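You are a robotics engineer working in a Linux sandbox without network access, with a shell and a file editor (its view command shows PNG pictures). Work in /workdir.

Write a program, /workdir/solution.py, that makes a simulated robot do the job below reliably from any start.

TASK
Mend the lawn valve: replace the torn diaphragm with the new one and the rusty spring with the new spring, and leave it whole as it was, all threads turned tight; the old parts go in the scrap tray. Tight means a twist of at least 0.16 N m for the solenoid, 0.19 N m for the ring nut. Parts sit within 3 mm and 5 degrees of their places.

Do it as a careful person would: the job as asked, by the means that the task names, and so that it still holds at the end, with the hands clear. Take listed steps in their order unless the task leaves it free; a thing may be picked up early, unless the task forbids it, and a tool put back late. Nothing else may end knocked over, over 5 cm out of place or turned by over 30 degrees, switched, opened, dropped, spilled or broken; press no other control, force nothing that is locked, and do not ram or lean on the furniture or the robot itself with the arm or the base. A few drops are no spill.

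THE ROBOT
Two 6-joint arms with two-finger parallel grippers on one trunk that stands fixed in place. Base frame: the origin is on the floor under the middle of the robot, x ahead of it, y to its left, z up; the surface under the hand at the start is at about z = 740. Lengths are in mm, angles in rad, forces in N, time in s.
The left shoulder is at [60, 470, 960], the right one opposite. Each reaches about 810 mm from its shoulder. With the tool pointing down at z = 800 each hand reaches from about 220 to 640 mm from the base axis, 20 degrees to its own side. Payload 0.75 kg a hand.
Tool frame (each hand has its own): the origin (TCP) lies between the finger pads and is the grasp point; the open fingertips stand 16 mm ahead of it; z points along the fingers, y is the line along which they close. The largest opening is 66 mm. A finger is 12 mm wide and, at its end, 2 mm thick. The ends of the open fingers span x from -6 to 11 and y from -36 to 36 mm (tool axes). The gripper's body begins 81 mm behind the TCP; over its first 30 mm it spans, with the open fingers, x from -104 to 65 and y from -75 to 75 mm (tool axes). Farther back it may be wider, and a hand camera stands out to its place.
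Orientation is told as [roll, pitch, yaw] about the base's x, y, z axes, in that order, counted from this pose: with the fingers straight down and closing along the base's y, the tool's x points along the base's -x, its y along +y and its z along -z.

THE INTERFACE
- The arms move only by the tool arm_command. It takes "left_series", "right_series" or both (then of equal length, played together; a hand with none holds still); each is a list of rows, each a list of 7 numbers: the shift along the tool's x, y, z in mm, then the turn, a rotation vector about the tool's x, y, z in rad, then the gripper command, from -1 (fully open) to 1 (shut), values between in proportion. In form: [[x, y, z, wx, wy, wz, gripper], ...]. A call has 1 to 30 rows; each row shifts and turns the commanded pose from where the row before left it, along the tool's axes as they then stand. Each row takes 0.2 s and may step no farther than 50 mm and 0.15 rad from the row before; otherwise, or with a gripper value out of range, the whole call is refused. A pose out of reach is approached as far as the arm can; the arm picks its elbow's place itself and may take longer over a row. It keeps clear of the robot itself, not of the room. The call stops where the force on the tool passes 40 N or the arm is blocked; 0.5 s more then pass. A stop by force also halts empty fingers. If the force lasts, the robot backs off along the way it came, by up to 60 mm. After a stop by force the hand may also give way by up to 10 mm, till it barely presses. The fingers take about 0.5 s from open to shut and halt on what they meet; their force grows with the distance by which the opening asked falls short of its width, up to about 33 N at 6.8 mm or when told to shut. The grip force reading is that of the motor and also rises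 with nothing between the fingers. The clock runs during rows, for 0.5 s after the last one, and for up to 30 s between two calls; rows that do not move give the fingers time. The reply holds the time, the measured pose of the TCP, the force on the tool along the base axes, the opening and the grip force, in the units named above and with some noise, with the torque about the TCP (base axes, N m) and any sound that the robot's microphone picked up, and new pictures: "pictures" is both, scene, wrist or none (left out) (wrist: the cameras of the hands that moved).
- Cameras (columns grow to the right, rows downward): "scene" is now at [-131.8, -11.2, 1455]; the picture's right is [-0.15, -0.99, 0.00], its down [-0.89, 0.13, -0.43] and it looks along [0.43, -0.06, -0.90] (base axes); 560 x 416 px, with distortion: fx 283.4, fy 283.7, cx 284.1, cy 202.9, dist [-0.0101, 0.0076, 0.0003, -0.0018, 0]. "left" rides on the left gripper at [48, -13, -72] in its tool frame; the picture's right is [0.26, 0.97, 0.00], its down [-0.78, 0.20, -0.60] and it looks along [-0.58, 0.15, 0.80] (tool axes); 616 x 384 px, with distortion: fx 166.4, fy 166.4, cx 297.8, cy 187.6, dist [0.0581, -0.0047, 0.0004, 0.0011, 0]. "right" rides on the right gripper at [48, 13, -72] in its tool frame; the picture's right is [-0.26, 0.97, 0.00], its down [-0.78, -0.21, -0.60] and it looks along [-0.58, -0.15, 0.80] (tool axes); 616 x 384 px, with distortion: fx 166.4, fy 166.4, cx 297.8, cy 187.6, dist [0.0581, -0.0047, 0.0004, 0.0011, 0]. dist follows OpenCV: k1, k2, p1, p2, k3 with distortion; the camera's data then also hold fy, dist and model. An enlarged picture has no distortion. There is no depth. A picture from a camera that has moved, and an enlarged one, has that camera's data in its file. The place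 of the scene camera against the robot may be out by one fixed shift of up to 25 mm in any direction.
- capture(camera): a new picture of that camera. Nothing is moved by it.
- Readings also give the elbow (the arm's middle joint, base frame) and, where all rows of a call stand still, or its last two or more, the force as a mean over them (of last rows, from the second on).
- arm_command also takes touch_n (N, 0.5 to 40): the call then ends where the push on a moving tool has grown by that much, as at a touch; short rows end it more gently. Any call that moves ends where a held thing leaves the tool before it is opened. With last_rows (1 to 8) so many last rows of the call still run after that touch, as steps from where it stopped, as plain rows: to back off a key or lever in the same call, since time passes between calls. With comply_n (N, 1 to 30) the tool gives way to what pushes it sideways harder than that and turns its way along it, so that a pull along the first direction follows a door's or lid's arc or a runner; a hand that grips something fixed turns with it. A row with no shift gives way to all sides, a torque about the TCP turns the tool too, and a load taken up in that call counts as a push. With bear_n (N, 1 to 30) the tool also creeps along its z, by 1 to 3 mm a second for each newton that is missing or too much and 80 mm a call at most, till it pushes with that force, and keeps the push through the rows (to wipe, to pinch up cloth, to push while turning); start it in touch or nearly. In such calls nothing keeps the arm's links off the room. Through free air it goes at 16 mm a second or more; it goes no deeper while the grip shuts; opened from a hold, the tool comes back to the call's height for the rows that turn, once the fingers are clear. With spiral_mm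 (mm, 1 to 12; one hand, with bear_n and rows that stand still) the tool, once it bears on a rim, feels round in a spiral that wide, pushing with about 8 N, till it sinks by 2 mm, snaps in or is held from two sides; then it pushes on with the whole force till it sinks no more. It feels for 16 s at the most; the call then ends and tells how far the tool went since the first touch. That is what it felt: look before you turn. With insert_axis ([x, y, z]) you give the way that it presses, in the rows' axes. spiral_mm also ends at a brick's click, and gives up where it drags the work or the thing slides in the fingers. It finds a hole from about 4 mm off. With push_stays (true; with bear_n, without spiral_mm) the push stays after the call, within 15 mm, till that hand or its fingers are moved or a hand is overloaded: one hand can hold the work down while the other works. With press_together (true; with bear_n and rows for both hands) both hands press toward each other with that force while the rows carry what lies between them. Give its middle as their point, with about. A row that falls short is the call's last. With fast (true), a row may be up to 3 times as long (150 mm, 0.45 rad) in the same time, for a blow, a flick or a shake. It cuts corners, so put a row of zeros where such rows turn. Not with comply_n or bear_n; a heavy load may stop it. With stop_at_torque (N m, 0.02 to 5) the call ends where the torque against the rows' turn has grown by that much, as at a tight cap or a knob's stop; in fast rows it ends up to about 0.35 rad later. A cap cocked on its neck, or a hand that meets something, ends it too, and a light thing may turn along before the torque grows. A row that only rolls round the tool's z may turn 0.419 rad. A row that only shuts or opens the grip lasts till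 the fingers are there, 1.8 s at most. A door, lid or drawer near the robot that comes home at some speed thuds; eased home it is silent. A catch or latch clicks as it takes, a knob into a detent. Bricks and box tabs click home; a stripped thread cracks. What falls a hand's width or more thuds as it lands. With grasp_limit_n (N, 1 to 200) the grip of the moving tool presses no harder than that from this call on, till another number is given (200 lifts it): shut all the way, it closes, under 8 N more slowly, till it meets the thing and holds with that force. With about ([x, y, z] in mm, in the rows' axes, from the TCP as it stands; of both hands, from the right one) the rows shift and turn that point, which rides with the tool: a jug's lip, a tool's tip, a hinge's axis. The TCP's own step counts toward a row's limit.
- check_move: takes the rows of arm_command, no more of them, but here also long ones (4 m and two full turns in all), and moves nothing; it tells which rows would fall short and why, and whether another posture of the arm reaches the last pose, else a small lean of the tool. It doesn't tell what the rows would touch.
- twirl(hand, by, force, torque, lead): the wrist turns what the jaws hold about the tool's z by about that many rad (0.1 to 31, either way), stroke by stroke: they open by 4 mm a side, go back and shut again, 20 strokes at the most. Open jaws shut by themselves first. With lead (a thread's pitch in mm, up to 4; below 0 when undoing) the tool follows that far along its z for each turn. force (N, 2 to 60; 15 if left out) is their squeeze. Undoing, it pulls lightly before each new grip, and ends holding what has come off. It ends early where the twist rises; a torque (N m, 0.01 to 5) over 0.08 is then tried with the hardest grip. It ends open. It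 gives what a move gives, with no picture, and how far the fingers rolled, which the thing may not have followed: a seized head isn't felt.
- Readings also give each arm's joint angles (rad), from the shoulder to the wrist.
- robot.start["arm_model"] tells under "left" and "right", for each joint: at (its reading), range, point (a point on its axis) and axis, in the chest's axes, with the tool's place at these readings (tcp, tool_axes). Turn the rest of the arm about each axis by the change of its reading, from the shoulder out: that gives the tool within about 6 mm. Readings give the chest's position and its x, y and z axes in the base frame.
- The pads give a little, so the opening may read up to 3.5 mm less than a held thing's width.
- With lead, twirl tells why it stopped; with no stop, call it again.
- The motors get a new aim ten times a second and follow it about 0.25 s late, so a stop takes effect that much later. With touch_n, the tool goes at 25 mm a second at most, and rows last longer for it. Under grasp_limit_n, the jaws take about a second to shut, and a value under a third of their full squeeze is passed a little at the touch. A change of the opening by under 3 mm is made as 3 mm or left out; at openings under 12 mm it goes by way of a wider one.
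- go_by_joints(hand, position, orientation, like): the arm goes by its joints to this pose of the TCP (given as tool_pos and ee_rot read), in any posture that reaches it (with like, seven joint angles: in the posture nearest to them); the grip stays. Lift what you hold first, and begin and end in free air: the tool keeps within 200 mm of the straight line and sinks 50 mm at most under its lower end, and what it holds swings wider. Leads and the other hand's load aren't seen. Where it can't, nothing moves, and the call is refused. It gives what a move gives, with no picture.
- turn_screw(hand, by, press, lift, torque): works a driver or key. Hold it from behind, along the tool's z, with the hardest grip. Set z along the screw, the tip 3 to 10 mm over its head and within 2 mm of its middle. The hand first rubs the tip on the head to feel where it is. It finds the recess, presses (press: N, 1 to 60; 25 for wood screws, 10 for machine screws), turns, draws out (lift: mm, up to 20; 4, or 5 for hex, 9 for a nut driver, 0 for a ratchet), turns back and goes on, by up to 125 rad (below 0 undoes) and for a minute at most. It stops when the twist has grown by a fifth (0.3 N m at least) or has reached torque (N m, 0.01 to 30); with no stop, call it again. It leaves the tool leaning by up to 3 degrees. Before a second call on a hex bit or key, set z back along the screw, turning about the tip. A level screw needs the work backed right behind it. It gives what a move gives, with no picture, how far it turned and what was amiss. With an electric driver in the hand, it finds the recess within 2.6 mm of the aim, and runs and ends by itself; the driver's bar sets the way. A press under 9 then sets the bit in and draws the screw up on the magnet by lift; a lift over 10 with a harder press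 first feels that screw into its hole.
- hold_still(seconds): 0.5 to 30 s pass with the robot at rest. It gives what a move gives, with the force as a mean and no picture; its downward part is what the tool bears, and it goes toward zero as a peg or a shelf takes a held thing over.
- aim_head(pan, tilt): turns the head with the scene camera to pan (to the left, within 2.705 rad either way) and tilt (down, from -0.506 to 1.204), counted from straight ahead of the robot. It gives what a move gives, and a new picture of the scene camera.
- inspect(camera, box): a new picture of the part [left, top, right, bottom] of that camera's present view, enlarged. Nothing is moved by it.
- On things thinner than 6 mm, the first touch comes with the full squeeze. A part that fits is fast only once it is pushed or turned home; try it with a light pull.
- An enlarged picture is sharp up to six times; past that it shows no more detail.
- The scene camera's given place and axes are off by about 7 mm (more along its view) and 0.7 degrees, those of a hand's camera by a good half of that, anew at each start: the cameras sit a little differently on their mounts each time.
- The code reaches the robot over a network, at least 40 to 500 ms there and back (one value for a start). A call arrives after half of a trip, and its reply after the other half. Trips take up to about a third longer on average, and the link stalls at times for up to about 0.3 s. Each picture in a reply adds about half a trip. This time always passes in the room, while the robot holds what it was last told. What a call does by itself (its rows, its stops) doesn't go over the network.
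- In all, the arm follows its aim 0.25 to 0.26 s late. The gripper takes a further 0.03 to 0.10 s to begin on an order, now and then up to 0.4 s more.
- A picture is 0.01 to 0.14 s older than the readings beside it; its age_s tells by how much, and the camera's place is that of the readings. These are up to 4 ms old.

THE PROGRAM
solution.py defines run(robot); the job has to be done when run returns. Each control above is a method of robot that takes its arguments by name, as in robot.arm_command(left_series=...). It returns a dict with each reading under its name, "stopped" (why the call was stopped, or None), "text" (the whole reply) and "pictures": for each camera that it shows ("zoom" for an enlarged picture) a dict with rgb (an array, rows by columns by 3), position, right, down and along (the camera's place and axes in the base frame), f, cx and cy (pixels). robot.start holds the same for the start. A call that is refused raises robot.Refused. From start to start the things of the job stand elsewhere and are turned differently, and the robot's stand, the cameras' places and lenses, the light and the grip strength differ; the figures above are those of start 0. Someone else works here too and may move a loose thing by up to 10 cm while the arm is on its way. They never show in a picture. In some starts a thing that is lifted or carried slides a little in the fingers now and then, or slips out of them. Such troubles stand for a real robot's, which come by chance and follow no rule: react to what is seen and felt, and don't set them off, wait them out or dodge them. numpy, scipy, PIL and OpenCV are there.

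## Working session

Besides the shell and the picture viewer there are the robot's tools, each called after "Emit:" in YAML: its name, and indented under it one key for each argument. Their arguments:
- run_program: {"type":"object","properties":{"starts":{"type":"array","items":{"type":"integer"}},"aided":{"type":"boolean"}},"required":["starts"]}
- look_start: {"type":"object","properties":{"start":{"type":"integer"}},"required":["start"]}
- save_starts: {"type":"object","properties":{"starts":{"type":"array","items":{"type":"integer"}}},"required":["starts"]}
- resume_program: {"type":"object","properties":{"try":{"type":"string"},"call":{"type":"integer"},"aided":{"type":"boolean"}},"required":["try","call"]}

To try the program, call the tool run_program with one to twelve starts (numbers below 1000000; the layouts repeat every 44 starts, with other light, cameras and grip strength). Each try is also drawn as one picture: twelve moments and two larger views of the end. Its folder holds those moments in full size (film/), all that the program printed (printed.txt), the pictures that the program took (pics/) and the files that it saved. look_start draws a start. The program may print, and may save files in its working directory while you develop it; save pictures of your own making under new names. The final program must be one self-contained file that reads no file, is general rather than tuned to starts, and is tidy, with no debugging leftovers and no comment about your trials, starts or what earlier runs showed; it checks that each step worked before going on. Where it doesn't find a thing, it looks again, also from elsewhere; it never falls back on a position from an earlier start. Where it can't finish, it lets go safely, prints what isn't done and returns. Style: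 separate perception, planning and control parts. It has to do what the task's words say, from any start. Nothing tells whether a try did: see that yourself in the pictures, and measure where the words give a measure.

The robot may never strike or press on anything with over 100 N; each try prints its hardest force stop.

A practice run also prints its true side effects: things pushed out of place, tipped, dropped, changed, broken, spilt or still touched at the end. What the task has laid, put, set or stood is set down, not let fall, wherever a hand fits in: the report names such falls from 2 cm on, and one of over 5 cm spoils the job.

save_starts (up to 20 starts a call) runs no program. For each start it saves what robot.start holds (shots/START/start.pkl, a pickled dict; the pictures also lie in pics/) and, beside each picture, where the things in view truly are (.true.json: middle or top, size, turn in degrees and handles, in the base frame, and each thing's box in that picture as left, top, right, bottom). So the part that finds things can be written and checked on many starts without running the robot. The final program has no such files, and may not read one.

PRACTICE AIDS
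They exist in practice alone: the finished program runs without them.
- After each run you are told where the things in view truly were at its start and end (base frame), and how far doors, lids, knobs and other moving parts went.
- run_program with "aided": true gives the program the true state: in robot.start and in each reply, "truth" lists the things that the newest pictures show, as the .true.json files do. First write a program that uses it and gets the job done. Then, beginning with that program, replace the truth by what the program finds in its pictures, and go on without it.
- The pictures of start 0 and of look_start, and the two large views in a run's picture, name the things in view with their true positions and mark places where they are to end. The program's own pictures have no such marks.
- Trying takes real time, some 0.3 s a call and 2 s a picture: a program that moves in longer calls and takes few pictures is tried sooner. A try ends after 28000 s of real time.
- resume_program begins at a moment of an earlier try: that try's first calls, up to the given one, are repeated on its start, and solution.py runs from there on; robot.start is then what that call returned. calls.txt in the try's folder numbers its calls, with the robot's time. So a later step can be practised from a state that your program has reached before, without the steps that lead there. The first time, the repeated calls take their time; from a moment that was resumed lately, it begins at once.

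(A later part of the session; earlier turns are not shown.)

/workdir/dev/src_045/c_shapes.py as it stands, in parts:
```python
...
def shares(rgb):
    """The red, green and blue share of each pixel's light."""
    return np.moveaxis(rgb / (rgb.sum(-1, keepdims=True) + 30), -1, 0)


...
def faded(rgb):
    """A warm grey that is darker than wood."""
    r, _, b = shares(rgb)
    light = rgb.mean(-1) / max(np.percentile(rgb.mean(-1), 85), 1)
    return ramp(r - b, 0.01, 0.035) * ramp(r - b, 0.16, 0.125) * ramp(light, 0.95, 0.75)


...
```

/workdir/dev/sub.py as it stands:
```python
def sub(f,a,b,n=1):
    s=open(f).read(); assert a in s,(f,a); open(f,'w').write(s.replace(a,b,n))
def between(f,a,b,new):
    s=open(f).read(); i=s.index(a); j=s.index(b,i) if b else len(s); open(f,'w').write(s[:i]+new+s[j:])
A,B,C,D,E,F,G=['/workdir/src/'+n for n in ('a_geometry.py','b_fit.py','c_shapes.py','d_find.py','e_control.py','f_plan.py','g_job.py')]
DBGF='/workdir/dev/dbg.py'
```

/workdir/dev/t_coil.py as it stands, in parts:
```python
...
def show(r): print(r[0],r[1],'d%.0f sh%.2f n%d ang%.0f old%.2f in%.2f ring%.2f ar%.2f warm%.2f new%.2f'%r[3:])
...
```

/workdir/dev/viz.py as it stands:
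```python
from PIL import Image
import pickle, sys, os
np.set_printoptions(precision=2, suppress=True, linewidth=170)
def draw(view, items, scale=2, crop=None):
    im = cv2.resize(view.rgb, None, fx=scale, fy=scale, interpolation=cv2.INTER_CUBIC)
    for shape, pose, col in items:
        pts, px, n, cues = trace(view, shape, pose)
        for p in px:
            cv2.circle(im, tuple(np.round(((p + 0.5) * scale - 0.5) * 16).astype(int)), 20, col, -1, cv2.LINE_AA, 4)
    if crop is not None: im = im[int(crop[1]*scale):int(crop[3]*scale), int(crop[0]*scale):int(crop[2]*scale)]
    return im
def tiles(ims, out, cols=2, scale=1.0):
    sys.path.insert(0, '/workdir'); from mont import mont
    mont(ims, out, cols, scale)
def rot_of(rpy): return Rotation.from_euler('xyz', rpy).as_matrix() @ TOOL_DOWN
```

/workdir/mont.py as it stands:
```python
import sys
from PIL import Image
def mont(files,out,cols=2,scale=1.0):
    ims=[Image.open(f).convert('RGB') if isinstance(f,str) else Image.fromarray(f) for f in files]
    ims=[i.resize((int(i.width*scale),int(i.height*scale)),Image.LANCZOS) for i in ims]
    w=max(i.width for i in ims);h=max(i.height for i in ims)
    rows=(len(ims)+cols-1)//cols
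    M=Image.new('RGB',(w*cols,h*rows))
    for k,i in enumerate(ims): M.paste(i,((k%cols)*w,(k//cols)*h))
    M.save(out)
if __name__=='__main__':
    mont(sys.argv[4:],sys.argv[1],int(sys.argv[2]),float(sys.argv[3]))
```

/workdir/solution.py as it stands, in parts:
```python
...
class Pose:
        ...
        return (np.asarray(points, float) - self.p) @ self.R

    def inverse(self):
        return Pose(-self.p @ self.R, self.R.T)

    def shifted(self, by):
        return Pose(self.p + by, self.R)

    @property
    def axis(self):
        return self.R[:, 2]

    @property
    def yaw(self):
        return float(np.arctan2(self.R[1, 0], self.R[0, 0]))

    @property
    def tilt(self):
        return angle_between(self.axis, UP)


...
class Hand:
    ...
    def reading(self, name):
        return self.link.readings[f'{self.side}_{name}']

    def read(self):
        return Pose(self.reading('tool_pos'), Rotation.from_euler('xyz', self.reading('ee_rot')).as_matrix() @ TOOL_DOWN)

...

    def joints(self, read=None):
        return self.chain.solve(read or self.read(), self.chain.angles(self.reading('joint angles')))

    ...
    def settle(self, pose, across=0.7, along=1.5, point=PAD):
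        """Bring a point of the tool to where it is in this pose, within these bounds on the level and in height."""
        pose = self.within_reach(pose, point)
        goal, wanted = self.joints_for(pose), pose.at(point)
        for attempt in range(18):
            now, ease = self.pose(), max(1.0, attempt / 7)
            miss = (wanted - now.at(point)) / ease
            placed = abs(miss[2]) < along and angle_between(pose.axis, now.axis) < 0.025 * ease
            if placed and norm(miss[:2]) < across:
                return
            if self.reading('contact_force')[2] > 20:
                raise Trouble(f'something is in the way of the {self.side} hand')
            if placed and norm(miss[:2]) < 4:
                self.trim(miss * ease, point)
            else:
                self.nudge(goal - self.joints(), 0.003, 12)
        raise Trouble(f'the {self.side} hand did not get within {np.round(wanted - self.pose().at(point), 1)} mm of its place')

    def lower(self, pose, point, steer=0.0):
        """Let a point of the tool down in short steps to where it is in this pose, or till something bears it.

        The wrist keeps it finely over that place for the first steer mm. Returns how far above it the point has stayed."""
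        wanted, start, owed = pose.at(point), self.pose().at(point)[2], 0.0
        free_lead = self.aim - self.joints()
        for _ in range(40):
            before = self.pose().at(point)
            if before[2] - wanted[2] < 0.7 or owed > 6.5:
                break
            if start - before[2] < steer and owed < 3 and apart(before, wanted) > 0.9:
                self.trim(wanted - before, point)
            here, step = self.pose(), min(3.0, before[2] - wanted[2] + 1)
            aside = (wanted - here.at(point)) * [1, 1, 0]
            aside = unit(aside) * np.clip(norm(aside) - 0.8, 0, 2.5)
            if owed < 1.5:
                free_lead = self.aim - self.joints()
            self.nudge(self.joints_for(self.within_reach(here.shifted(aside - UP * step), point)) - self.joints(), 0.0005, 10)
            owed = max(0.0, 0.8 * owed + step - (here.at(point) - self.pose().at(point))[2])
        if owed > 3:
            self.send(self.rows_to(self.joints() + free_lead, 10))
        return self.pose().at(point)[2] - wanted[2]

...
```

```bash
cd /workdir && cat > /tmp/e.py <<'EOF'
exec(open('/workdir/dev/sub.py').read())
sub(E,'''    def joints(self, read=None):''','''    @property
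    def pressed(self):
        """Whether something bears the tool up with more than the joints' friction would show."""
        return self.reading('contact_force')[2] > 19

    def joints(self, read=None):''')
sub(E,'''            if self.reading('contact_force')[2] > 20:
''','''            if self.pressed:
''')
sub(E,'''or owed > 6.5:''','''or owed > 6.5 or self.pressed:''')
sub(E,'''        if owed > 3:
''','''        if owed > 3 or self.pressed:
''')
EOF
python3 /tmp/e.py && cat > dev/unused.py <<'EOF'
import ast,glob,re,collections
src=''.join(open(f).read() for f in sorted(glob.glob('/workdir/src/*.py')))
tree=ast.parse(src)
defs=set()
for n in ast.walk(tree):
    if isinstance(n,(ast.FunctionDef,ast.ClassDef)): defs.add(n.name)
    if isinstance(n,(ast.Import,ast.ImportFrom)): defs|={a.asname or a.name for a in n.names}
loads=collections.Counter(); stores=collections.Counter()
for n in ast.walk(tree):
    if isinstance(n,ast.Name): (loads if isinstance(n.ctx,ast.Load) else stores)[n.id]+=1
    if isinstance(n,ast.Attribute): (loads if isinstance(n.ctx,ast.Load) else stores)[n.attr]+=1
print('unused defs',[d for d in defs if not loads[d] and not d.startswith('__')])
print('unused stores',[d for d in stores if not loads[d]])
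for f in ast.walk(tree):
    if isinstance(f,ast.FunctionDef):
        used={n.id for n in ast.walk(f) if isinstance(n,ast.Name) and isinstance(n.ctx,ast.Load)}
        for a in f.args.args:
            if a.arg not in used and a.arg!='self': print('arg',f.name,a.arg)
        for n in ast.walk(f):
            if isinstance(n,ast.Name) and isinstance(n.ctx,ast.Store) and n.id not in used and n.id!='_': print('local',f.name,n.id)
print('longest',max(len(l) for l in src.split('\n')),'lines',src.count('\n'))
EOF
python3 dev/unused.py; cp -r src dev/src_048; cat src/*.py > solution.py; python3 -m py_compile solution.py && grep -n "open(\|pickle\|truth\|DBG\|say(" solution.py
```

```text
unused defs ['run']
unused stores ['_']
longest 131 lines 2062
```

Emit:
run_program:
  starts: [100,101,102,103,104,105,106,107,108,109,110,112]
  aided: false

```text
start 100: the program ran to its end; ended at 799 s after 584 calls; force stops 0; side effects: none; picture: runs/049_start100/film.png
truly, at the start (base frame, mm): lawn valve body middle [371.0, 191.0, 775.0], turned -20.0 degrees; new diaphragm middle [274.0, 350.0, 755.0], turned 20.0 degrees; new spring middle [363.0, 376.0, 760.0], turned -129.0 degrees; valve bonnet middle [371.0, 191.0, 823.0], turned -20.0 degrees; solenoid middle [371.0, 191.0, 856.0], turned -20.0 degrees; ring nut middle [371.0, 191.0, 810.0], turned -20.0 degrees; scrap top [294.0, -230.0, 744.0], turned -54.0 degrees; diffuser middle [210.0, -50.0, 752.0], turned -79.0 degrees; valve spares board middle [315.0, 442.0, 744.0], turned -97.0 degrees; scrap tray middle [294.0, -230.0, 754.0], turned -54.0 degrees; leaflet middle [629.0, 79.0, 873.0], turned -98.0 degrees; diffuser middle [410.0, -370.0, 752.0], turned -4.0 degrees
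truly, at the end (base frame, mm): lawn valve body middle [370.0, 192.0, 775.0], turned -20.0 degrees; new diaphragm middle [370.0, 191.0, 809.0], turned -94.0 degrees; new spring middle [370.0, 192.0, 815.0], turned 139.0 degrees; valve bonnet middle [370.0, 192.0, 823.0], turned -23.0 degrees; solenoid middle [370.0, 192.0, 856.0], turned -23.0 degrees; ring nut middle [370.0, 192.0, 810.0], turned 104.0 degrees; torn diaphragm middle [268.0, -205.0, 754.0], turned -2.0 degrees; rusty spring middle [310.0, -255.0, 755.0], turned 7.0 degrees; scrap top [294.0, -230.0, 744.0], turned -54.0 degrees; valve spares board middle [315.0, 443.0, 744.0], turned -97.0 degrees; diffuser middle [410.0, -370.0, 752.0], turned -4.0 degrees; carbon mini cartridge middle [530.0, -410.0, 783.0], turned 10.0 degrees; scrap tray middle [294.0, -230.0, 754.0], turned -54.0 degrees
The valve is mended and the old parts are in the scrap tray.

start 101: the program ran to its end; ended at 797 s after 536 calls; force stops 0; side effects: none; picture: runs/049_start101/film.png
truly, at the start (base frame, mm): lawn valve body middle [383.0, 137.0, 775.0], turned -87.0 degrees; new diaphragm middle [508.0, 315.0, 754.0], turned 57.0 degrees; new spring middle [378.0, 338.0, 760.0], turned 4.0 degrees; valve bonnet middle [383.0, 137.0, 823.0], turned -87.0 degrees; solenoid middle [383.0, 137.0, 856.0], turned -87.0 degrees; ring nut middle [383.0, 137.0, 810.0], turned -87.0 degrees; scrap top [342.0, -200.0, 744.0], turned -109.0 degrees; diffuser middle [310.0, -50.0, 752.0], turned -79.0 degrees; valve spares board middle [444.0, 403.0, 744.0], turned -100.0 degrees; scrap tray middle [342.0, -200.0, 754.0], turned -109.0 degrees; leaflet middle [739.0, 112.0, 873.0], turned -75.0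 degrees
truly, at the end (base frame, mm): lawn valve body middle [383.0, 137.0, 775.0], turned -87.0 degrees; new spring middle [383.0, 138.0, 815.0], turned 39.0 degrees; valve bonnet middle [383.0, 137.0, 823.0], turned -92.0 degrees; solenoid middle [383.0, 137.0, 856.0], turned -92.0 degrees; ring nut middle [383.0, 137.0, 810.0], turned 42.0 degrees; torn diaphragm middle [341.0, -164.0, 754.0], turned 174.0 degrees; rusty spring middle [323.0, -220.0, 755.0], turned 155.0 degrees; scrap top [343.0, -198.0, 744.0], turned -109.0 degrees; valve spares board middle [444.0, 403.0, 744.0], turned -100.0 degrees; diffuser middle [510.0, -370.0, 752.0], turned -4.0 degrees; scrap tray middle [343.0, -198.0, 754.0], turned -109.0 degrees; carbon mini cartridge middle [630.0, -410.0, 783.0], turned 10.0 degrees
The valve is mended and the old parts are in the scrap tray.

start 102: the program ran to its end; ended at 612 s after 569 calls; force stops 0; side effects: none; picture: runs/049_start102/film.png
truly, at the start (base frame, mm): lawn valve body middle [344.0, 133.0, 775.0], turned -9.0 degrees; new diaphragm middle [258.0, 281.0, 750.0], turned -57.0 degrees; new spring middle [438.0, 275.0, 751.0], turned -64.0 degrees; valve bonnet middle [344.0, 133.0, 823.0], turned -9.0 degrees; solenoid middle [344.0, 133.0, 856.0], turned -9.0 degrees; ring nut middle [344.0, 133.0, 810.0], turned -9.0 degrees; scrap top [377.0, -255.0, 744.0], turned -66.0 degrees; diffuser middle [210.0, -100.0, 752.0], turned -79.0 degrees; valve spares board middle [338.0, 418.0, 744.0], turned -113.0 degrees; scrap tray middle [377.0, -255.0, 754.0], turned -66.0 degrees; leaflet middle [630.0, 50.0, 873.0], turned -101.0 degrees
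truly, at the end (base frame, mm): lawn valve body middle [344.0, 133.0, 775.0], turned -9.0 degrees; new diaphragm middle [344.0, 133.0, 809.0], turned -106.0 degrees; valve bonnet middle [344.0, 133.0, 823.0], turned -3.0 degrees; solenoid middle [344.0, 133.0, 856.0], turned -3.0 degrees; ring nut middle [344.0, 133.0, 810.0], turned 111.0 degrees; torn diaphragm middle [359.0, -233.0, 754.0], turned 14.0 degrees; rusty spring middle [383.0, -291.0, 755.0], turned -4.0 degrees; scrap top [378.0, -254.0, 744.0], turned -67.0 degrees; valve spares board middle [338.0, 418.0, 744.0], turned -113.0 degrees; diffuser middle [410.0, -420.0, 752.0], turned -4.0 degrees; carbon mini cartridge middle [530.0, -460.0, 783.0], turned 10.0 degrees; scrap tray middle [378.0, -254.0, 754.0], turned -67.0 degrees
The valve is mended and the old parts are in the scrap tray.

start 103: the program ran to its end; ended at 818 s after 628 calls; force stops 0; side effects: none; picture: runs/049_start103/film.png
truly, at the start (base frame, mm): lawn valve body middle [403.0, 5.0, 775.0], turned -129.0 degrees; new diaphragm middle [358.0, 161.0, 755.0], turned -121.0 degrees; new spring middle [352.0, 227.0, 760.0], turned 11.0 degrees; valve bonnet middle [403.0, 5.0, 823.0], turned -129.0 degrees; solenoid middle [403.0, 5.0, 856.0], turned -129.0 degrees; ring nut middle [403.0, 5.0, 810.0], turned -129.0 degrees; scrap top [347.0, -398.0, 744.0], turned -84.0 degrees; valve spares board middle [329.0, 272.0, 744.0], turned -108.0 degrees; diffuser middle [260.0, -200.0, 752.0], turned -79.0 degrees; leaflet middle [685.0, -56.0, 873.0], turned -89.0 degrees; scrap tray middle [347.0, -398.0, 754.0], turned -84.0 degrees
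truly, at the end (base frame, mm): lawn valve body middle [393.0, 19.0, 775.0], turned -128.0 degrees; new diaphragm middle [392.0, 20.0, 809.0], turned -148.0 degrees; new spring middle [392.0, 20.0, 815.0], turned 3.0 degrees; valve bonnet middle [392.0, 20.0, 823.0], turned -134.0 degrees; solenoid middle [392.0, 20.0, 856.0], turned -134.0 degrees; ring nut middle [393.0, 19.0, 810.0], turned -48.0 degrees; torn diaphragm middle [332.0, -366.0, 753.0], turned 140.0 degrees; rusty spring middle [341.0, -429.0, 755.0], turned -135.0 degrees; scrap top [347.0, -396.0, 744.0], turned -84.0 degrees; scrap tray middle [347.0, -396.0, 754.0], turned -84.0 degrees; diffuser middle [460.0, -520.0, 752.0], turned -4.0 degrees; valve spares board middle [329.0, 272.0, 744.0], turned -108.0 degrees; diffuser middle [260.0, -200.0, 752.0], turned -79.0 degrees; carbon mini cartridge middle [580.0, -560.0, 783.0], turned 10.0 degrees
The valve is mended and the old parts are in the scrap tray.

start 104: the program ran to its end; ended at 727 s after 615 calls; force stops 0; side effects: none; picture: runs/049_start104/film.png
truly, at the start (base frame, mm): lawn valve body middle [462.0, 34.0, 775.0], turned -116.0 degrees; new diaphragm middle [542.0, 377.0, 750.0], turned -16.0 degrees; new spring middle [309.0, 251.0, 760.0], turned 14.0 degrees; valve bonnet middle [462.0, 34.0, 823.0], turned -116.0 degrees; solenoid middle [462.0, 34.0, 856.0], turned -116.0 degrees; ring nut middle [462.0, 34.0, 810.0], turned -116.0 degrees; scrap top [343.0, -279.0, 744.0], turned -83.0 degrees; diffuser middle [310.0, -150.0, 752.0], turned -79.0 degrees; scrap tray middle [343.0, -279.0, 754.0], turned -83.0 degrees; valve spares board middle [389.0, 296.0, 744.0], turned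 -113.0 degrees
truly, at the end (base frame, mm): lawn valve body middle [438.0, 58.0, 775.0], turned -117.0 degrees; new spring middle [439.0, 59.0, 815.0], turned 41.0 degrees; valve bonnet middle [438.0, 58.0, 823.0], turned -119.0 degrees; solenoid middle [438.0, 58.0, 856.0], turned -119.0 degrees; ring nut middle [438.0, 58.0, 810.0], turned -11.0 degrees; torn diaphragm middle [333.0, -250.0, 754.0], turned -174.0 degrees; rusty spring middle [345.0, -312.0, 755.0], turned 135.0 degrees; scrap top [346.0, -277.0, 744.0], turned -83.0 degrees; scrap tray middle [346.0, -277.0, 754.0], turned -83.0 degrees; diffuser middle [510.0, -470.0, 752.0], turned -4.0 degrees; valve spares board middle [389.0, 296.0, 744.0], turned -113.0 degrees; carbon mini cartridge middle [630.0, -510.0, 783.0], turned 10.0 degrees; diffuser middle [310.0, -150.0, 752.0], turned -79.0 degrees
The valve is mended and the old parts are in the scrap tray.

start 105: the program ran to its end; ended at 832 s after 588 calls; force stops 0; side effects: none; picture: runs/049_start105/film.png
truly, at the start (base frame, mm): lawn valve body middle [485.0, 79.0, 775.0], turned -97.0 degrees; new diaphragm middle [231.0, 251.0, 758.0], turned 74.0 degrees; new spring middle [301.0, 88.0, 751.0], turned 171.0 degrees; valve bonnet middle [485.0, 79.0, 823.0], turned -97.0 degrees; solenoid middle [485.0, 79.0, 856.0], turned -97.0 degrees; ring nut middle [485.0, 79.0, 810.0], turned -97.0 degrees; scrap top [638.0, -253.0, 744.0], turned -33.0 degrees; valve spares board middle [215.0, 202.0, 744.0], turned -31.0 degrees; diffuser middle [537.0, -170.0, 752.0], turned -34.0 degrees; leaflet middle [746.0, 248.0, 873.0], turned -31.0 degrees
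truly, at the end (base frame, mm): lawn valve body middle [485.0, 79.0, 775.0], turned -97.0 degrees; new spring middle [485.0, 78.0, 815.0], turned -152.0 degrees; valve bonnet middle [485.0, 79.0, 823.0], turned -89.0 degrees; solenoid middle [485.0, 79.0, 856.0], turned -89.0 degrees; ring nut middle [485.0, 79.0, 810.0], turned 30.0 degrees; torn diaphragm middle [605.0, -259.0, 754.0], turned -100.0 degrees; rusty spring middle [602.0, -226.0, 755.0], turned 73.0 degrees; scrap top [636.0, -255.0, 744.0], turned -32.0 degrees; orange plug middle [453.0, 613.0, 755.0], turned -94.0 degrees; orange plug middle [479.0, 638.0, 755.0], turned -11.0 degrees; orange lead middle [537.0, 554.0, 752.0]; green plug middle [502.0, 661.0, 755.0], turned -48.0 degrees; valve spares board middle [215.0, 202.0, 744.0], turned -31.0 degrees; green lead middle [585.0, 603.0, 752.0]; second lead board middle [573.0, 615.0, 744.0], turned -45.0 degrees
The valve is mended and the old parts are in the scrap tray.

start 106: the program ran to its end; ended at 961 s after 652 calls; force stops 0; side effects: none; picture: runs/049_start106/film.png
truly, at the start (base frame, mm): lawn valve body middle [488.0, 102.0, 775.0], turned -81.0 degrees; new diaphragm middle [241.0, 330.0, 755.0], turned -96.0 degrees; new spring middle [505.0, 338.0, 751.0], turned -38.0 degrees; valve bonnet middle [488.0, 102.0, 823.0], turned -81.0 degrees; solenoid middle [488.0, 102.0, 856.0], turned -81.0 degrees; ring nut middle [488.0, 102.0, 810.0], turned -81.0 degrees; scrap top [387.0, -218.0, 744.0], turned -52.0 degrees; diffuser middle [260.0, -50.0, 752.0], turned -79.0 degrees; valve spares board middle [351.0, 365.0, 744.0], turned -122.0 degrees; scrap tray middle [387.0, -218.0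, 754.0], turned -52.0 degrees; diffuser middle [460.0, -370.0, 752.0], turned -4.0 degrees; leaflet middle [713.0, 93.0, 873.0], turned -96.0 degrees
truly, at the end (base frame, mm): lawn valve body middle [488.0, 101.0, 775.0], turned -81.0 degrees; new diaphragm middle [488.0, 101.0, 809.0], turned 86.0 degrees; new spring middle [488.0, 101.0, 815.0], turned -11.0 degrees; valve bonnet middle [488.0, 101.0, 823.0], turned -88.0 degrees; solenoid middle [488.0, 101.0, 856.0], turned -88.0 degrees; ring nut middle [488.0, 101.0, 810.0], turned 31.0 degrees; torn diaphragm middle [377.0, -192.0, 754.0], turned -112.0 degrees; rusty spring middle [384.0, -226.0, 755.0], turned -171.0 degrees; scrap top [388.0, -217.0, 744.0], turned -52.0 degrees; valve spares board middle [351.0, 365.0, 744.0], turned -122.0 degrees; diffuser middle [460.0, -370.0, 752.0], turned -4.0 degrees; carbon mini cartridge middle [580.0, -410.0, 783.0], turned 10.0 degrees; scrap tray middle [388.0, -217.0, 754.0], turned -52.0 degrees
The valve is mended and the old parts are in the scrap tray.

start 107: the program ran to its end; ended at 760 s after 575 calls; force stops 0; side effects: none; picture: runs/049_start107/film.png
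truly, at the start (base frame, mm): lawn valve body middle [382.0, 22.0, 775.0], turned -61.0 degrees; new diaphragm middle [437.0, 318.0, 750.0], turned 82.0 degrees; new spring middle [254.0, 238.0, 760.0], turned -151.0 degrees; valve bonnet middle [382.0, 22.0, 823.0], turned -61.0 degrees; solenoid middle [382.0, 22.0, 856.0], turned -61.0 degrees; ring nut middle [382.0, 22.0, 810.0], turned -61.0 degrees; scrap top [367.0, -333.0, 744.0], turned -68.0 degrees; diffuser middle [210.0, -150.0, 752.0], turned -79.0 degrees; scrap tray middle [367.0, -333.0, 754.0], turned -68.0 degrees; valve spares board middle [291.0, 304.0, 744.0], turned -98.0 degrees; leaflet middle [645.0, -27.0, 873.0], turned -89.0 degrees
truly, at the end (base frame, mm): lawn valve body middle [382.0, 23.0, 775.0], turned -61.0 degrees; new spring middle [382.0, 22.0, 815.0], turned -41.0 degrees; valve bonnet middle [382.0, 22.0, 823.0], turned -54.0 degrees; solenoid middle [382.0, 22.0, 856.0], turned -54.0 degrees; ring nut middle [382.0, 23.0, 810.0], turned 74.0 degrees; torn diaphragm middle [361.0, -303.0, 754.0], turned -146.0 degrees; rusty spring middle [361.0, -336.0, 755.0], turned 154.0 degrees; scrap top [369.0, -332.0, 744.0], turned -68.0 degrees; diffuser middle [410.0, -470.0, 752.0], turned -4.0 degrees; scrap tray middle [369.0, -332.0, 754.0], turned -68.0 degrees; valve spares board middle [291.0, 304.0, 744.0], turned -98.0 degrees; carbon mini cartridge middle [530.0, -510.0, 783.0], turned 10.0 degrees; diffuser middle [210.0, -150.0, 752.0], turned -79.0 degrees
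The valve is mended and the old parts are in the scrap tray.

start 108: the program ran to its end; ended at 707 s after 557 calls; force stops 0; side effects: none; picture: runs/049_start108/film.png
truly, at the start (base frame, mm): lawn valve body middle [375.0, 76.0, 775.0], turned -54.0 degrees; new diaphragm middle [288.0, 427.0, 758.0], turned -143.0 degrees; new spring middle [379.0, 388.0, 751.0], turned 33.0 degrees; valve bonnet middle [375.0, 76.0, 823.0], turned -54.0 degrees; solenoid middle [375.0, 76.0, 856.0], turned -54.0 degrees; ring nut middle [375.0, 76.0, 810.0], turned -54.0 degrees; scrap top [354.0, -221.0, 744.0], turned -56.0 degrees; diffuser middle [210.0, -50.0, 752.0], turned -79.0 degrees; scrap tray middle [354.0, -221.0, 754.0], turned -56.0 degrees; valve spares board middle [242.0, 394.0, 744.0], turned -82.0 degrees; leaflet middle [643.0, 107.0, 873.0], turned -79.0 degrees; diffuser middle [410.0, -370.0, 752.0], turned -4.0 degrees
truly, at the end (base frame, mm): lawn valve body middle [375.0, 76.0, 775.0], turned -54.0 degrees; new diaphragm middle [375.0, 76.0, 809.0], turned -105.0 degrees; valve bonnet middle [375.0, 76.0, 823.0], turned -60.0 degrees; solenoid middle [375.0, 76.0, 856.0], turned -60.0 degrees; ring nut middle [375.0, 76.0, 810.0], turned 66.0 degrees; torn diaphragm middle [380.0, -239.0, 753.0], turned 109.0 degrees; rusty spring middle [350.0, -225.0, 755.0], turned 166.0 degrees; scrap top [356.0, -223.0, 744.0], turned -56.0 degrees; valve spares board middle [242.0, 394.0, 744.0], turned -82.0 degrees; diffuser middle [410.0, -370.0, 752.0], turned -4.0 degrees; carbon mini cartridge middle [530.0, -410.0, 783.0], turned 10.0 degrees; scrap tray middle [356.0, -223.0, 754.0], turned -56.0 degrees
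The valve is mended and the old parts are in the scrap tray.

start 109: the program ran to its end; ended at 1314 s after 924 calls; force stops 0; side effects: none; picture: runs/049_start109/film.png
truly, at the start (base frame, mm): lawn valve body middle [482.0, 200.0, 775.0], turned -72.0 degrees; new diaphragm middle [445.0, 387.0, 758.0], turned -66.0 degrees; new spring middle [531.0, 444.0, 760.0], turned -28.0 degrees; valve bonnet middle [482.0, 200.0, 823.0], turned -72.0 degrees; solenoid middle [482.0, 200.0, 856.0], turned -72.0 degrees; ring nut middle [482.0, 200.0, 810.0], turned -72.0 degrees; scrap top [423.0, -154.0, 744.0], turned -58.0 degrees; diffuser middle [360.0, 0.0, 752.0], turned -79.0 degrees; scrap tray middle [423.0, -154.0, 754.0], turned -58.0 degrees; valve spares board middle [505.0, 462.0, 744.0], turned -96.0 degrees; diffuser middle [560.0, -320.0, 752.0], turned -4.0 degrees
truly, at the end (base frame, mm): lawn valve body middle [482.0, 200.0, 775.0], turned -72.0 degrees; new diaphragm middle [483.0, 200.0, 809.0], turned -45.0 degrees; new spring middle [482.0, 200.0, 815.0], turned -12.0 degrees; valve bonnet middle [482.0, 200.0, 823.0], turned -78.0 degrees; solenoid middle [482.0, 200.0, 856.0], turned -78.0 degrees; ring nut middle [482.0, 200.0, 810.0], turned 43.0 degrees; torn diaphragm middle [338.0, 82.0, 750.0], turned -134.0 degrees; rusty spring middle [439.0, -186.0, 755.0], turned 179.0 degrees; scrap top [424.0, -153.0, 744.0], turned -58.0 degrees; valve spares board middle [505.0, 462.0, 744.0], turned -96.0 degrees; diffuser middle [560.0, -320.0, 752.0], turned -4.0 degrees; scrap tray middle [424.0, -153.0, 754.0], turned -58.0 degrees; carbon mini cartridge middle [680.0, -360.0, 783.0], turned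 10.0 degrees
Trying again: the torn diaphragm is nowhere to be seen.
Not done: scrap the torn diaphragm (the torn diaphragm is nowhere to be seen).

start 110: the program ran to its end; ended at 839 s after 605 calls; force stops 0; side effects: none; picture: runs/049_start110/film.png
truly, at the start (base frame, mm): lawn valve body middle [418.0, 20.0, 775.0], turned -105.0 degrees; new diaphragm middle [301.0, 282.0, 750.0], turned 56.0 degrees; new spring middle [474.0, 300.0, 760.0], turned 100.0 degrees; valve bonnet middle [418.0, 20.0, 823.0], turned -105.0 degrees; solenoid middle [418.0, 20.0, 856.0], turned -105.0 degrees; ring nut middle [418.0, 20.0, 810.0], turned -105.0 degrees; scrap top [471.0, -256.0, 744.0], turned -117.0 degrees; diffuser middle [310.0, -150.0, 752.0], turned -79.0 degrees; scrap tray middle [471.0, -256.0, 754.0], turned -117.0 degrees; valve spares board middle [449.0, 295.0, 744.0], turned -85.0 degrees
truly, at the end (base frame, mm): lawn valve body middle [418.0, 20.0, 775.0], turned -105.0 degrees; new diaphragm middle [418.0, 20.0, 809.0], turned 75.0 degrees; valve bonnet middle [418.0, 20.0, 823.0], turned -99.0 degrees; solenoid middle [418.0, 20.0, 856.0], turned -99.0 degrees; ring nut middle [418.0, 20.0, 810.0], turned 15.0 degrees; torn diaphragm middle [479.0, -223.0, 754.0], turned 174.0 degrees; rusty spring middle [449.0, -277.0, 755.0], turned 147.0 degrees; scrap top [472.0, -255.0, 744.0], turned -117.0 degrees; diffuser middle [510.0, -470.0, 752.0], turned -4.0 degrees; valve spares board middle [449.0, 295.0, 744.0], turned -85.0 degrees; scrap tray middle [472.0, -255.0, 754.0], turned -117.0 degrees; carbon mini cartridge middle [630.0, -510.0, 783.0], turned 10.0 degrees; diffuser middle [310.0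, -150.0, 752.0], turned -79.0 degrees
The valve is mended and the old parts are in the scrap tray.

start 112: the program ran to its end; ended at 701 s after 611 calls; force stops 0; side effects: none; picture: runs/049_start112/film.png
truly, at the start (base frame, mm): lawn valve body middle [450.0, 124.0, 775.0], turned -79.0 degrees; new diaphragm middle [437.0, 350.0, 758.0], turned 46.0 degrees; new spring middle [539.0, 323.0, 750.0], turned -123.0 degrees; valve bonnet middle [450.0, 124.0, 823.0], turned -79.0 degrees; solenoid middle [450.0, 124.0, 856.0], turned -79.0 degrees; ring nut middle [450.0, 124.0, 810.0], turned -79.0 degrees; scrap top [479.0, -247.0, 744.0], turned -117.0 degrees; diffuser middle [310.0, -100.0, 752.0], turned -79.0 degrees; valve spares board middle [459.0, 359.0, 744.0], turned -125.0 degrees; scrap tray middle [479.0, -247.0, 754.0], turned -117.0 degrees; leaflet middle [750.0, 62.0, 873.0], turned -95.0 degrees
truly, at the end (base frame, mm): lawn valve body middle [450.0, 124.0, 775.0], turned -79.0 degrees; valve bonnet middle [449.0, 123.0, 823.0], turned -73.0 degrees; solenoid middle [449.0, 123.0, 856.0], turned -73.0 degrees; ring nut middle [450.0, 124.0, 810.0], turned 48.0 degrees; torn diaphragm middle [478.0, -210.0, 754.0], turned -166.0 degrees; rusty spring middle [462.0, -269.0, 755.0], turned -177.0 degrees; scrap top [479.0, -244.0, 744.0], turned -117.0 degrees; valve spares board middle [459.0, 359.0, 744.0], turned -125.0 degrees; diffuser middle [510.0, -420.0, 752.0], turned -4.0 degrees; scrap tray middle [479.0, -244.0, 754.0], turned -117.0 degrees; carbon mini cartridge middle [630.0, -460.0, 783.0], turned 10.0 degrees; diffuser middle [310.0, -100.0, 752.0], turned -79.0 degrees
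The valve is mended and the old parts are in the scrap tray.
```

```bash
cd /workdir; ls runs/049_start109/pics | wc -l; ls runs/049_start109/pics | head -400 | grep png | tr '\n' ' ' | cut -c1-3000; echo; awk '{print $4}' runs/049_start109/calls.txt | uniq -c | awk '{printf "%s*%s ", $2,$1}' | cut -c1-200
```

```text
724
000_left.png 000_right.png 000_scene.png 004_scene.png 005_zoom.png 010_zoom.png 011_zoom.png 013_left.png 016_left.png 018_left.png 025_zoom.png 026_zoom.png 027_right.png 028_zoom.png 029_zoom.png 032_zoom.png 033_right.png 034_zoom.png 035_zoom.png 037_zoom.png 039_right.png 040_zoom.png 041_zoom.png 043_zoom.png 046_right.png 048_right.png 051_right.png 054_scene.png 055_zoom.png 056_zoom.png 057_zoom.png 058_scene.png 059_zoom.png 060_zoom.png 061_zoom.png 062_zoom.png 063_scene.png 064_zoom.png 065_zoom.png 066_zoom.png 067_zoom.png 071_zoom.png 074_zoom.png 077_zoom.png 083_zoom.png 085_zoom.png 106_zoom.png 124_zoom.png 142_zoom.png 164_zoom.png 166_zoom.png 174_zoom.png 178_zoom.png 196_zoom.png 198_zoom.png 213_zoom.png 217_zoom.png 238_zoom.png 240_zoom.png 244_zoom.png 246_zoom.png 265_zoom.png 268_right.png 272_zoom.png 290_right.png 292_zoom.png 296_zoom.png 298_zoom.png 314_zoom.png 318_zoom.png 342_zoom.png 344_zoom.png 350_left.png 351_zoom.png 359_zoom.png 361_zoom.png 368_left.png 369_zoom.png 370_zoom.png 371_zoom.png 373_left.png 374_zoom.png 375_zoom.png 376_zoom.png 378_left.png 379_zoom.png 380_zoom.png 381_zoom.png 383_scene.png 384_zoom.png 385_zoom.png 386_zoom.png 387_zoom.png 388_zoom.png 389_zoom.png 390_zoom.png 391_zoom.png 392_zoom.png 393_zoom.png 394_zoom.png 395_zoom.png 399_left.png 400_zoom.png 401_zoom.png 402_zoom.png 404_left.png 405_zoom.png 406_zoom.png 407_zoom.png 409_left.png 410_zoom.png 411_zoom.png 413_zoom.png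 417_left.png 418_zoom.png 419_zoom.png 420_zoom.png 422_left.png 423_zoom.png 424_zoom.png 425_zoom.png 427_left.png 428_zoom.png 429_zoom.png 430_zoom.png 435_left.png 436_zoom.png 437_zoom.png 438_zoom.png 440_left.png 441_zoom.png 442_zoom.png 443_zoom.png 445_left.png 446_zoom.png 447_zoom.png 448_zoom.png 452_left.png 453_zoom.png 454_zoom.png 455_zoom.png 457_left.png 458_zoom.png 460_zoom.png 461_zoom.png 463_left.png 464_zoom.png 465_zoom.png 466_zoom.png 471_right.png 472_zoom.png 473_zoom.png 474_zoom.png 476_right.png 477_zoom.png 478_zoom.png 479_zoom.png 481_right.png 482_zoom.png 483_zoom.png 485_zoom.png 489_right.png 490_zoom.png 491_zoom.png 492_zoom.png 494_right.png 495_zoom.png 496_zoom.png 497_zoom.png 499_right.png 500_zoom.png 501_zoom.png 502_zoom.png 506_right.png 507_zoom.png 508_zoom.png 509_zoom.png 512_right.png 513_zoom.png 514_zoom.png 515_zoom.png 517_right.png 518_zoom.png 519_zoom.png 520_zoom.png 524_right.png 525_zoom.png 526_zoom.png 527_zoom.png 529_right.png 530_zoom.png 531_zoom.png 532_zoom.png 534_right.png 535_zoom.png 542_left.png 543_zoom.png 550_zoom.png 552_zoom.png 558_left.png 

arm_command*2 aim_head*1 inspect*1 go_by_joints*1 arm_command*2 inspect*2 arm_command*1 capture*1 arm_command*1 capture*1 arm_command*1 capture*1 arm_command*1 go_by_joints*1 arm_command*2 inspect*2 c
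```

View /workdir/runs/049_start109/film.png

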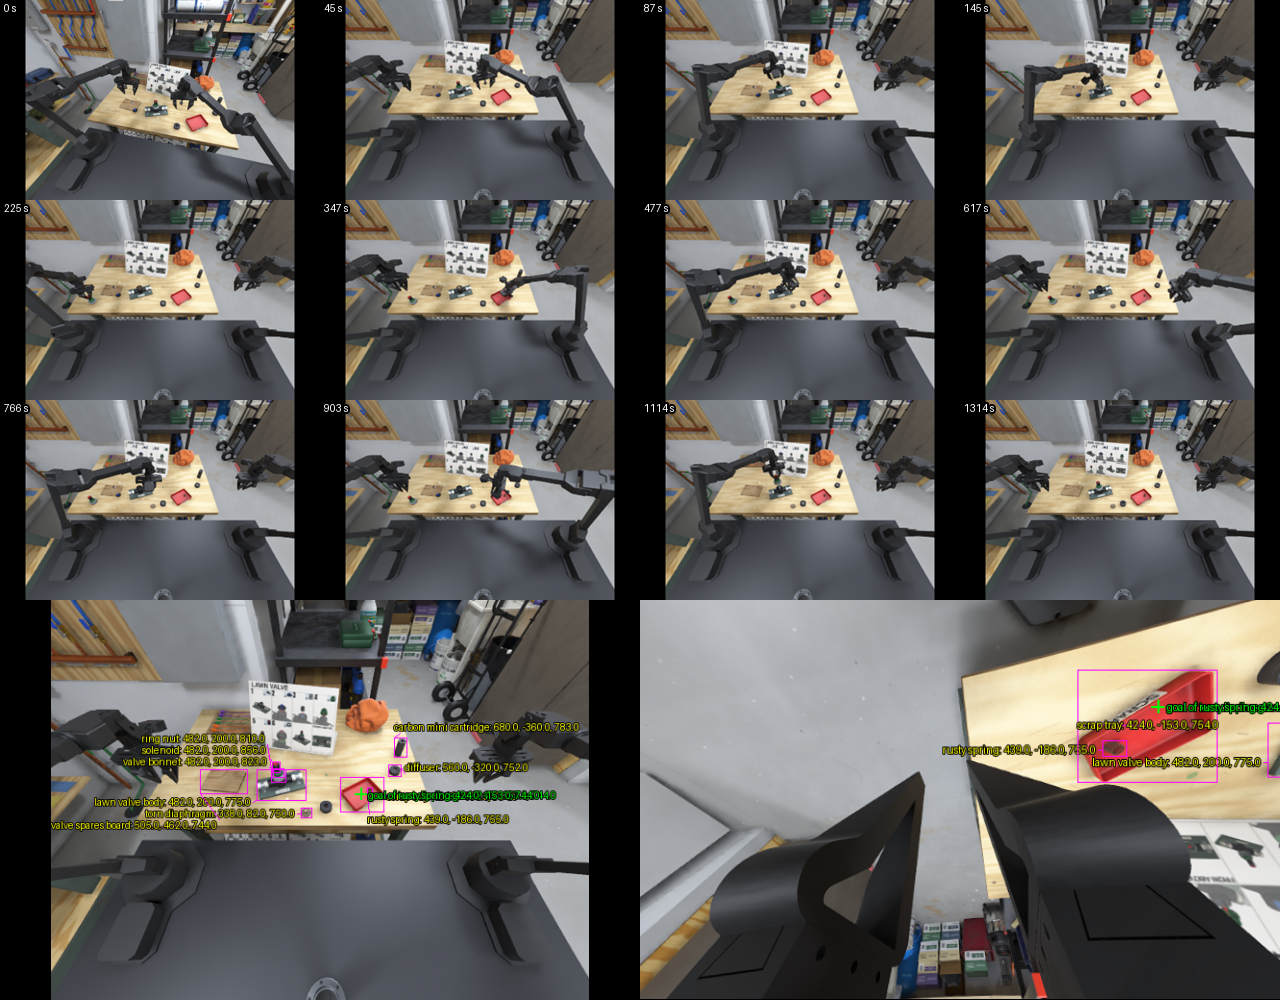

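```bash
cd /workdir && P=runs/049_start109/pics; python3 mont.py /tmp/m.png 4 0.52 $P/318_zoom.png $P/342_zoom.png $P/344_zoom.png $P/350_left.png $P/351_zoom.png $P/359_zoom.png $P/361_zoom.png $P/368_left.png $P/369_zoom.png $P/370_zoom.png $P/371_zoom.png $P/373_left.png $P/543_zoom.png $P/550_zoom.png $P/552_zoom.png $P/558_left.png; cat $P/359_zoom.json; sed -n 335,368p runs/049_start109/calls.txt | tr '\n' ';'
```

```text
{"position": [294.0, 70.4, 864.9], "right": [0.212, 0.9458, 0.2461], "down": [0.7615, -0.3177, 0.5649], "along": [0.6124, 0.0677, -0.7876], "f": 445.2, "cx": 361.9, "cy": 306.4, "age_s": 0.117}335 488.8 s arm_command;336 489.2 s capture;337 489.9 s inspect;338 490.7 s inspect;339 491.5 s inspect;340 497.9 s arm_command;341 499.4 s aim_head;342 500.0 s inspect;343 500.6 s inspect;344 501.2 s inspect;345 502.0 s inspect;346 502.8 s inspect;347 503.6 s inspect;348 504.3 s inspect;349 505.1 s inspect;350 505.9 s inspect;351 506.6 s inspect;352 507.4 s inspect;353 508.1 s inspect;354 509.6 s go_by_joints;355 511.9 s arm_command;356 513.0 s arm_command;357 513.4 s capture;358 514.2 s inspect;359 515.0 s inspect;360 515.8 s inspect;361 518.2 s arm_command;362 518.7 s capture;363 519.5 s inspect;364 520.3 s inspect;365 521.0 s inspect;366 524.5 s arm_command;367 524.9 s capture;368 525.6 s inspect;
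```

View /tmp/m.png

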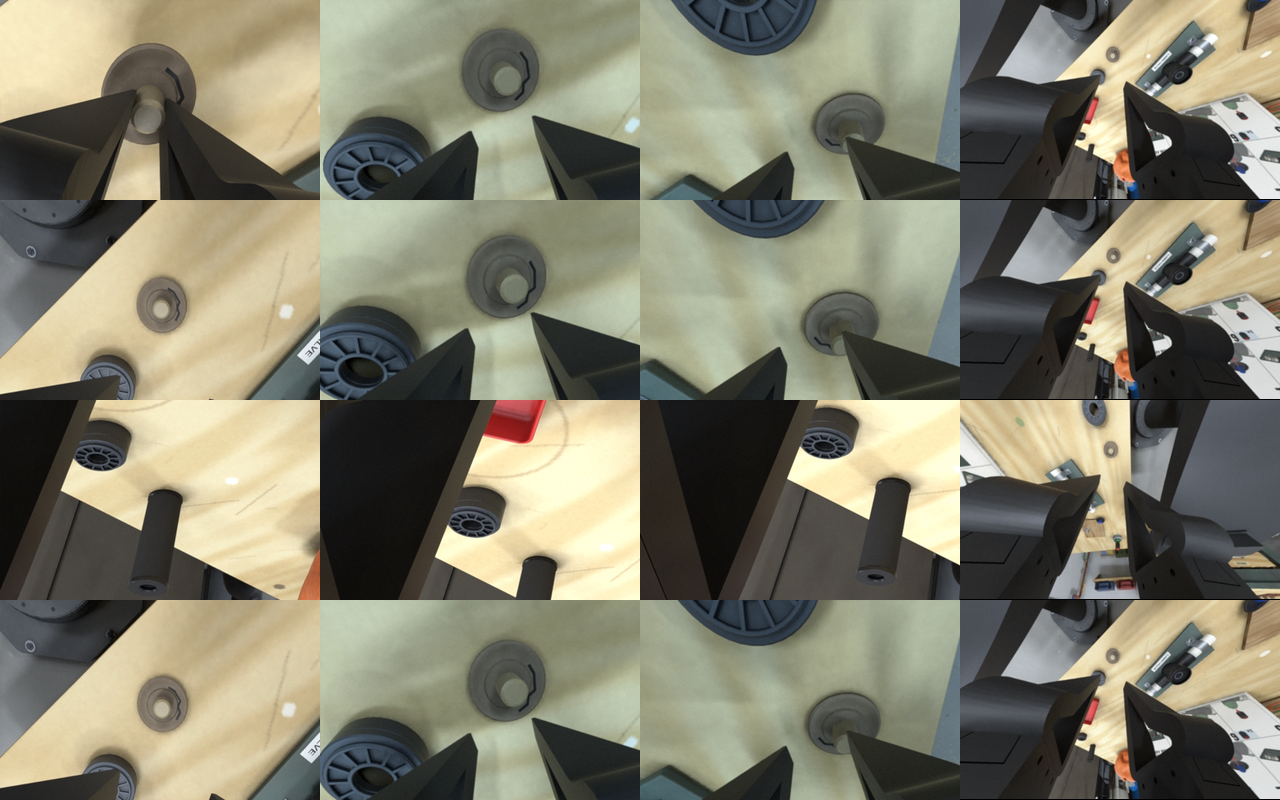

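```bash
cd /workdir && cat > /tmp/t.py <<'EOF'
exec(open('/workdir/dev/off.py').read())
import json
from PIL import Image
np.set_printoptions(precision=3,suppress=True)
P='/workdir/runs/049_start109/pics/'
for n,(cx,cy,r) in {'342_zoom':(346,134,60),'359_zoom':(358,146,60),'550_zoom':(358,155,60),'351_zoom':(311,202,40),'318_zoom':(287,168,70)}.items():
    rgb=np.array(Image.open(P+n+'.png').convert('RGB')).astype(np.float32); sm=cv2.GaussianBlur(rgb,(0,0),.9)
    a=np.arange(48)*np.pi/24; px=(np.c_[cx+r*np.cos(a),cy+r*np.sin(a)]).astype(int)
    c=sm[px[:,1],px[:,0]]; s=shares(sm); rb=s[0]-s[2]
    print(n,np.median(c,0),'r-b %.3f'%np.median(rb[px[:,1],px[:,0]]),'faded %.2f'%faded(sm)[px[:,1],px[:,0]].mean(),'wood',np.median(sm.reshape(-1,3),0),'wood r-b p80 %.3f'%np.percentile(rb,80))
EOF
python3 /tmp/t.py
```

```text
342_zoom [78.787 81.112 75.554] r-b 0.010 faded 0.07 wood [142.234 146.066 118.975] wood r-b p80 0.052
359_zoom [77.736 79.965 74.383] r-b 0.009 faded 0.07 wood [137.251 140.348 113.145] wood r-b p80 0.053
550_zoom [76.523 79.07  73.261] r-b 0.010 faded 0.07 wood [137.947 141.542 115.025] wood r-b p80 0.052
351_zoom [123.669 113.045 100.062] r-b 0.062 faded 0.97 wood [198.167 180.337 142.88 ] wood r-b p80 0.102
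318_zoom [83.956 75.98  65.965] r-b 0.066 faded 0.99 wood [171.698 154.725 116.176] wood r-b p80 0.105
```

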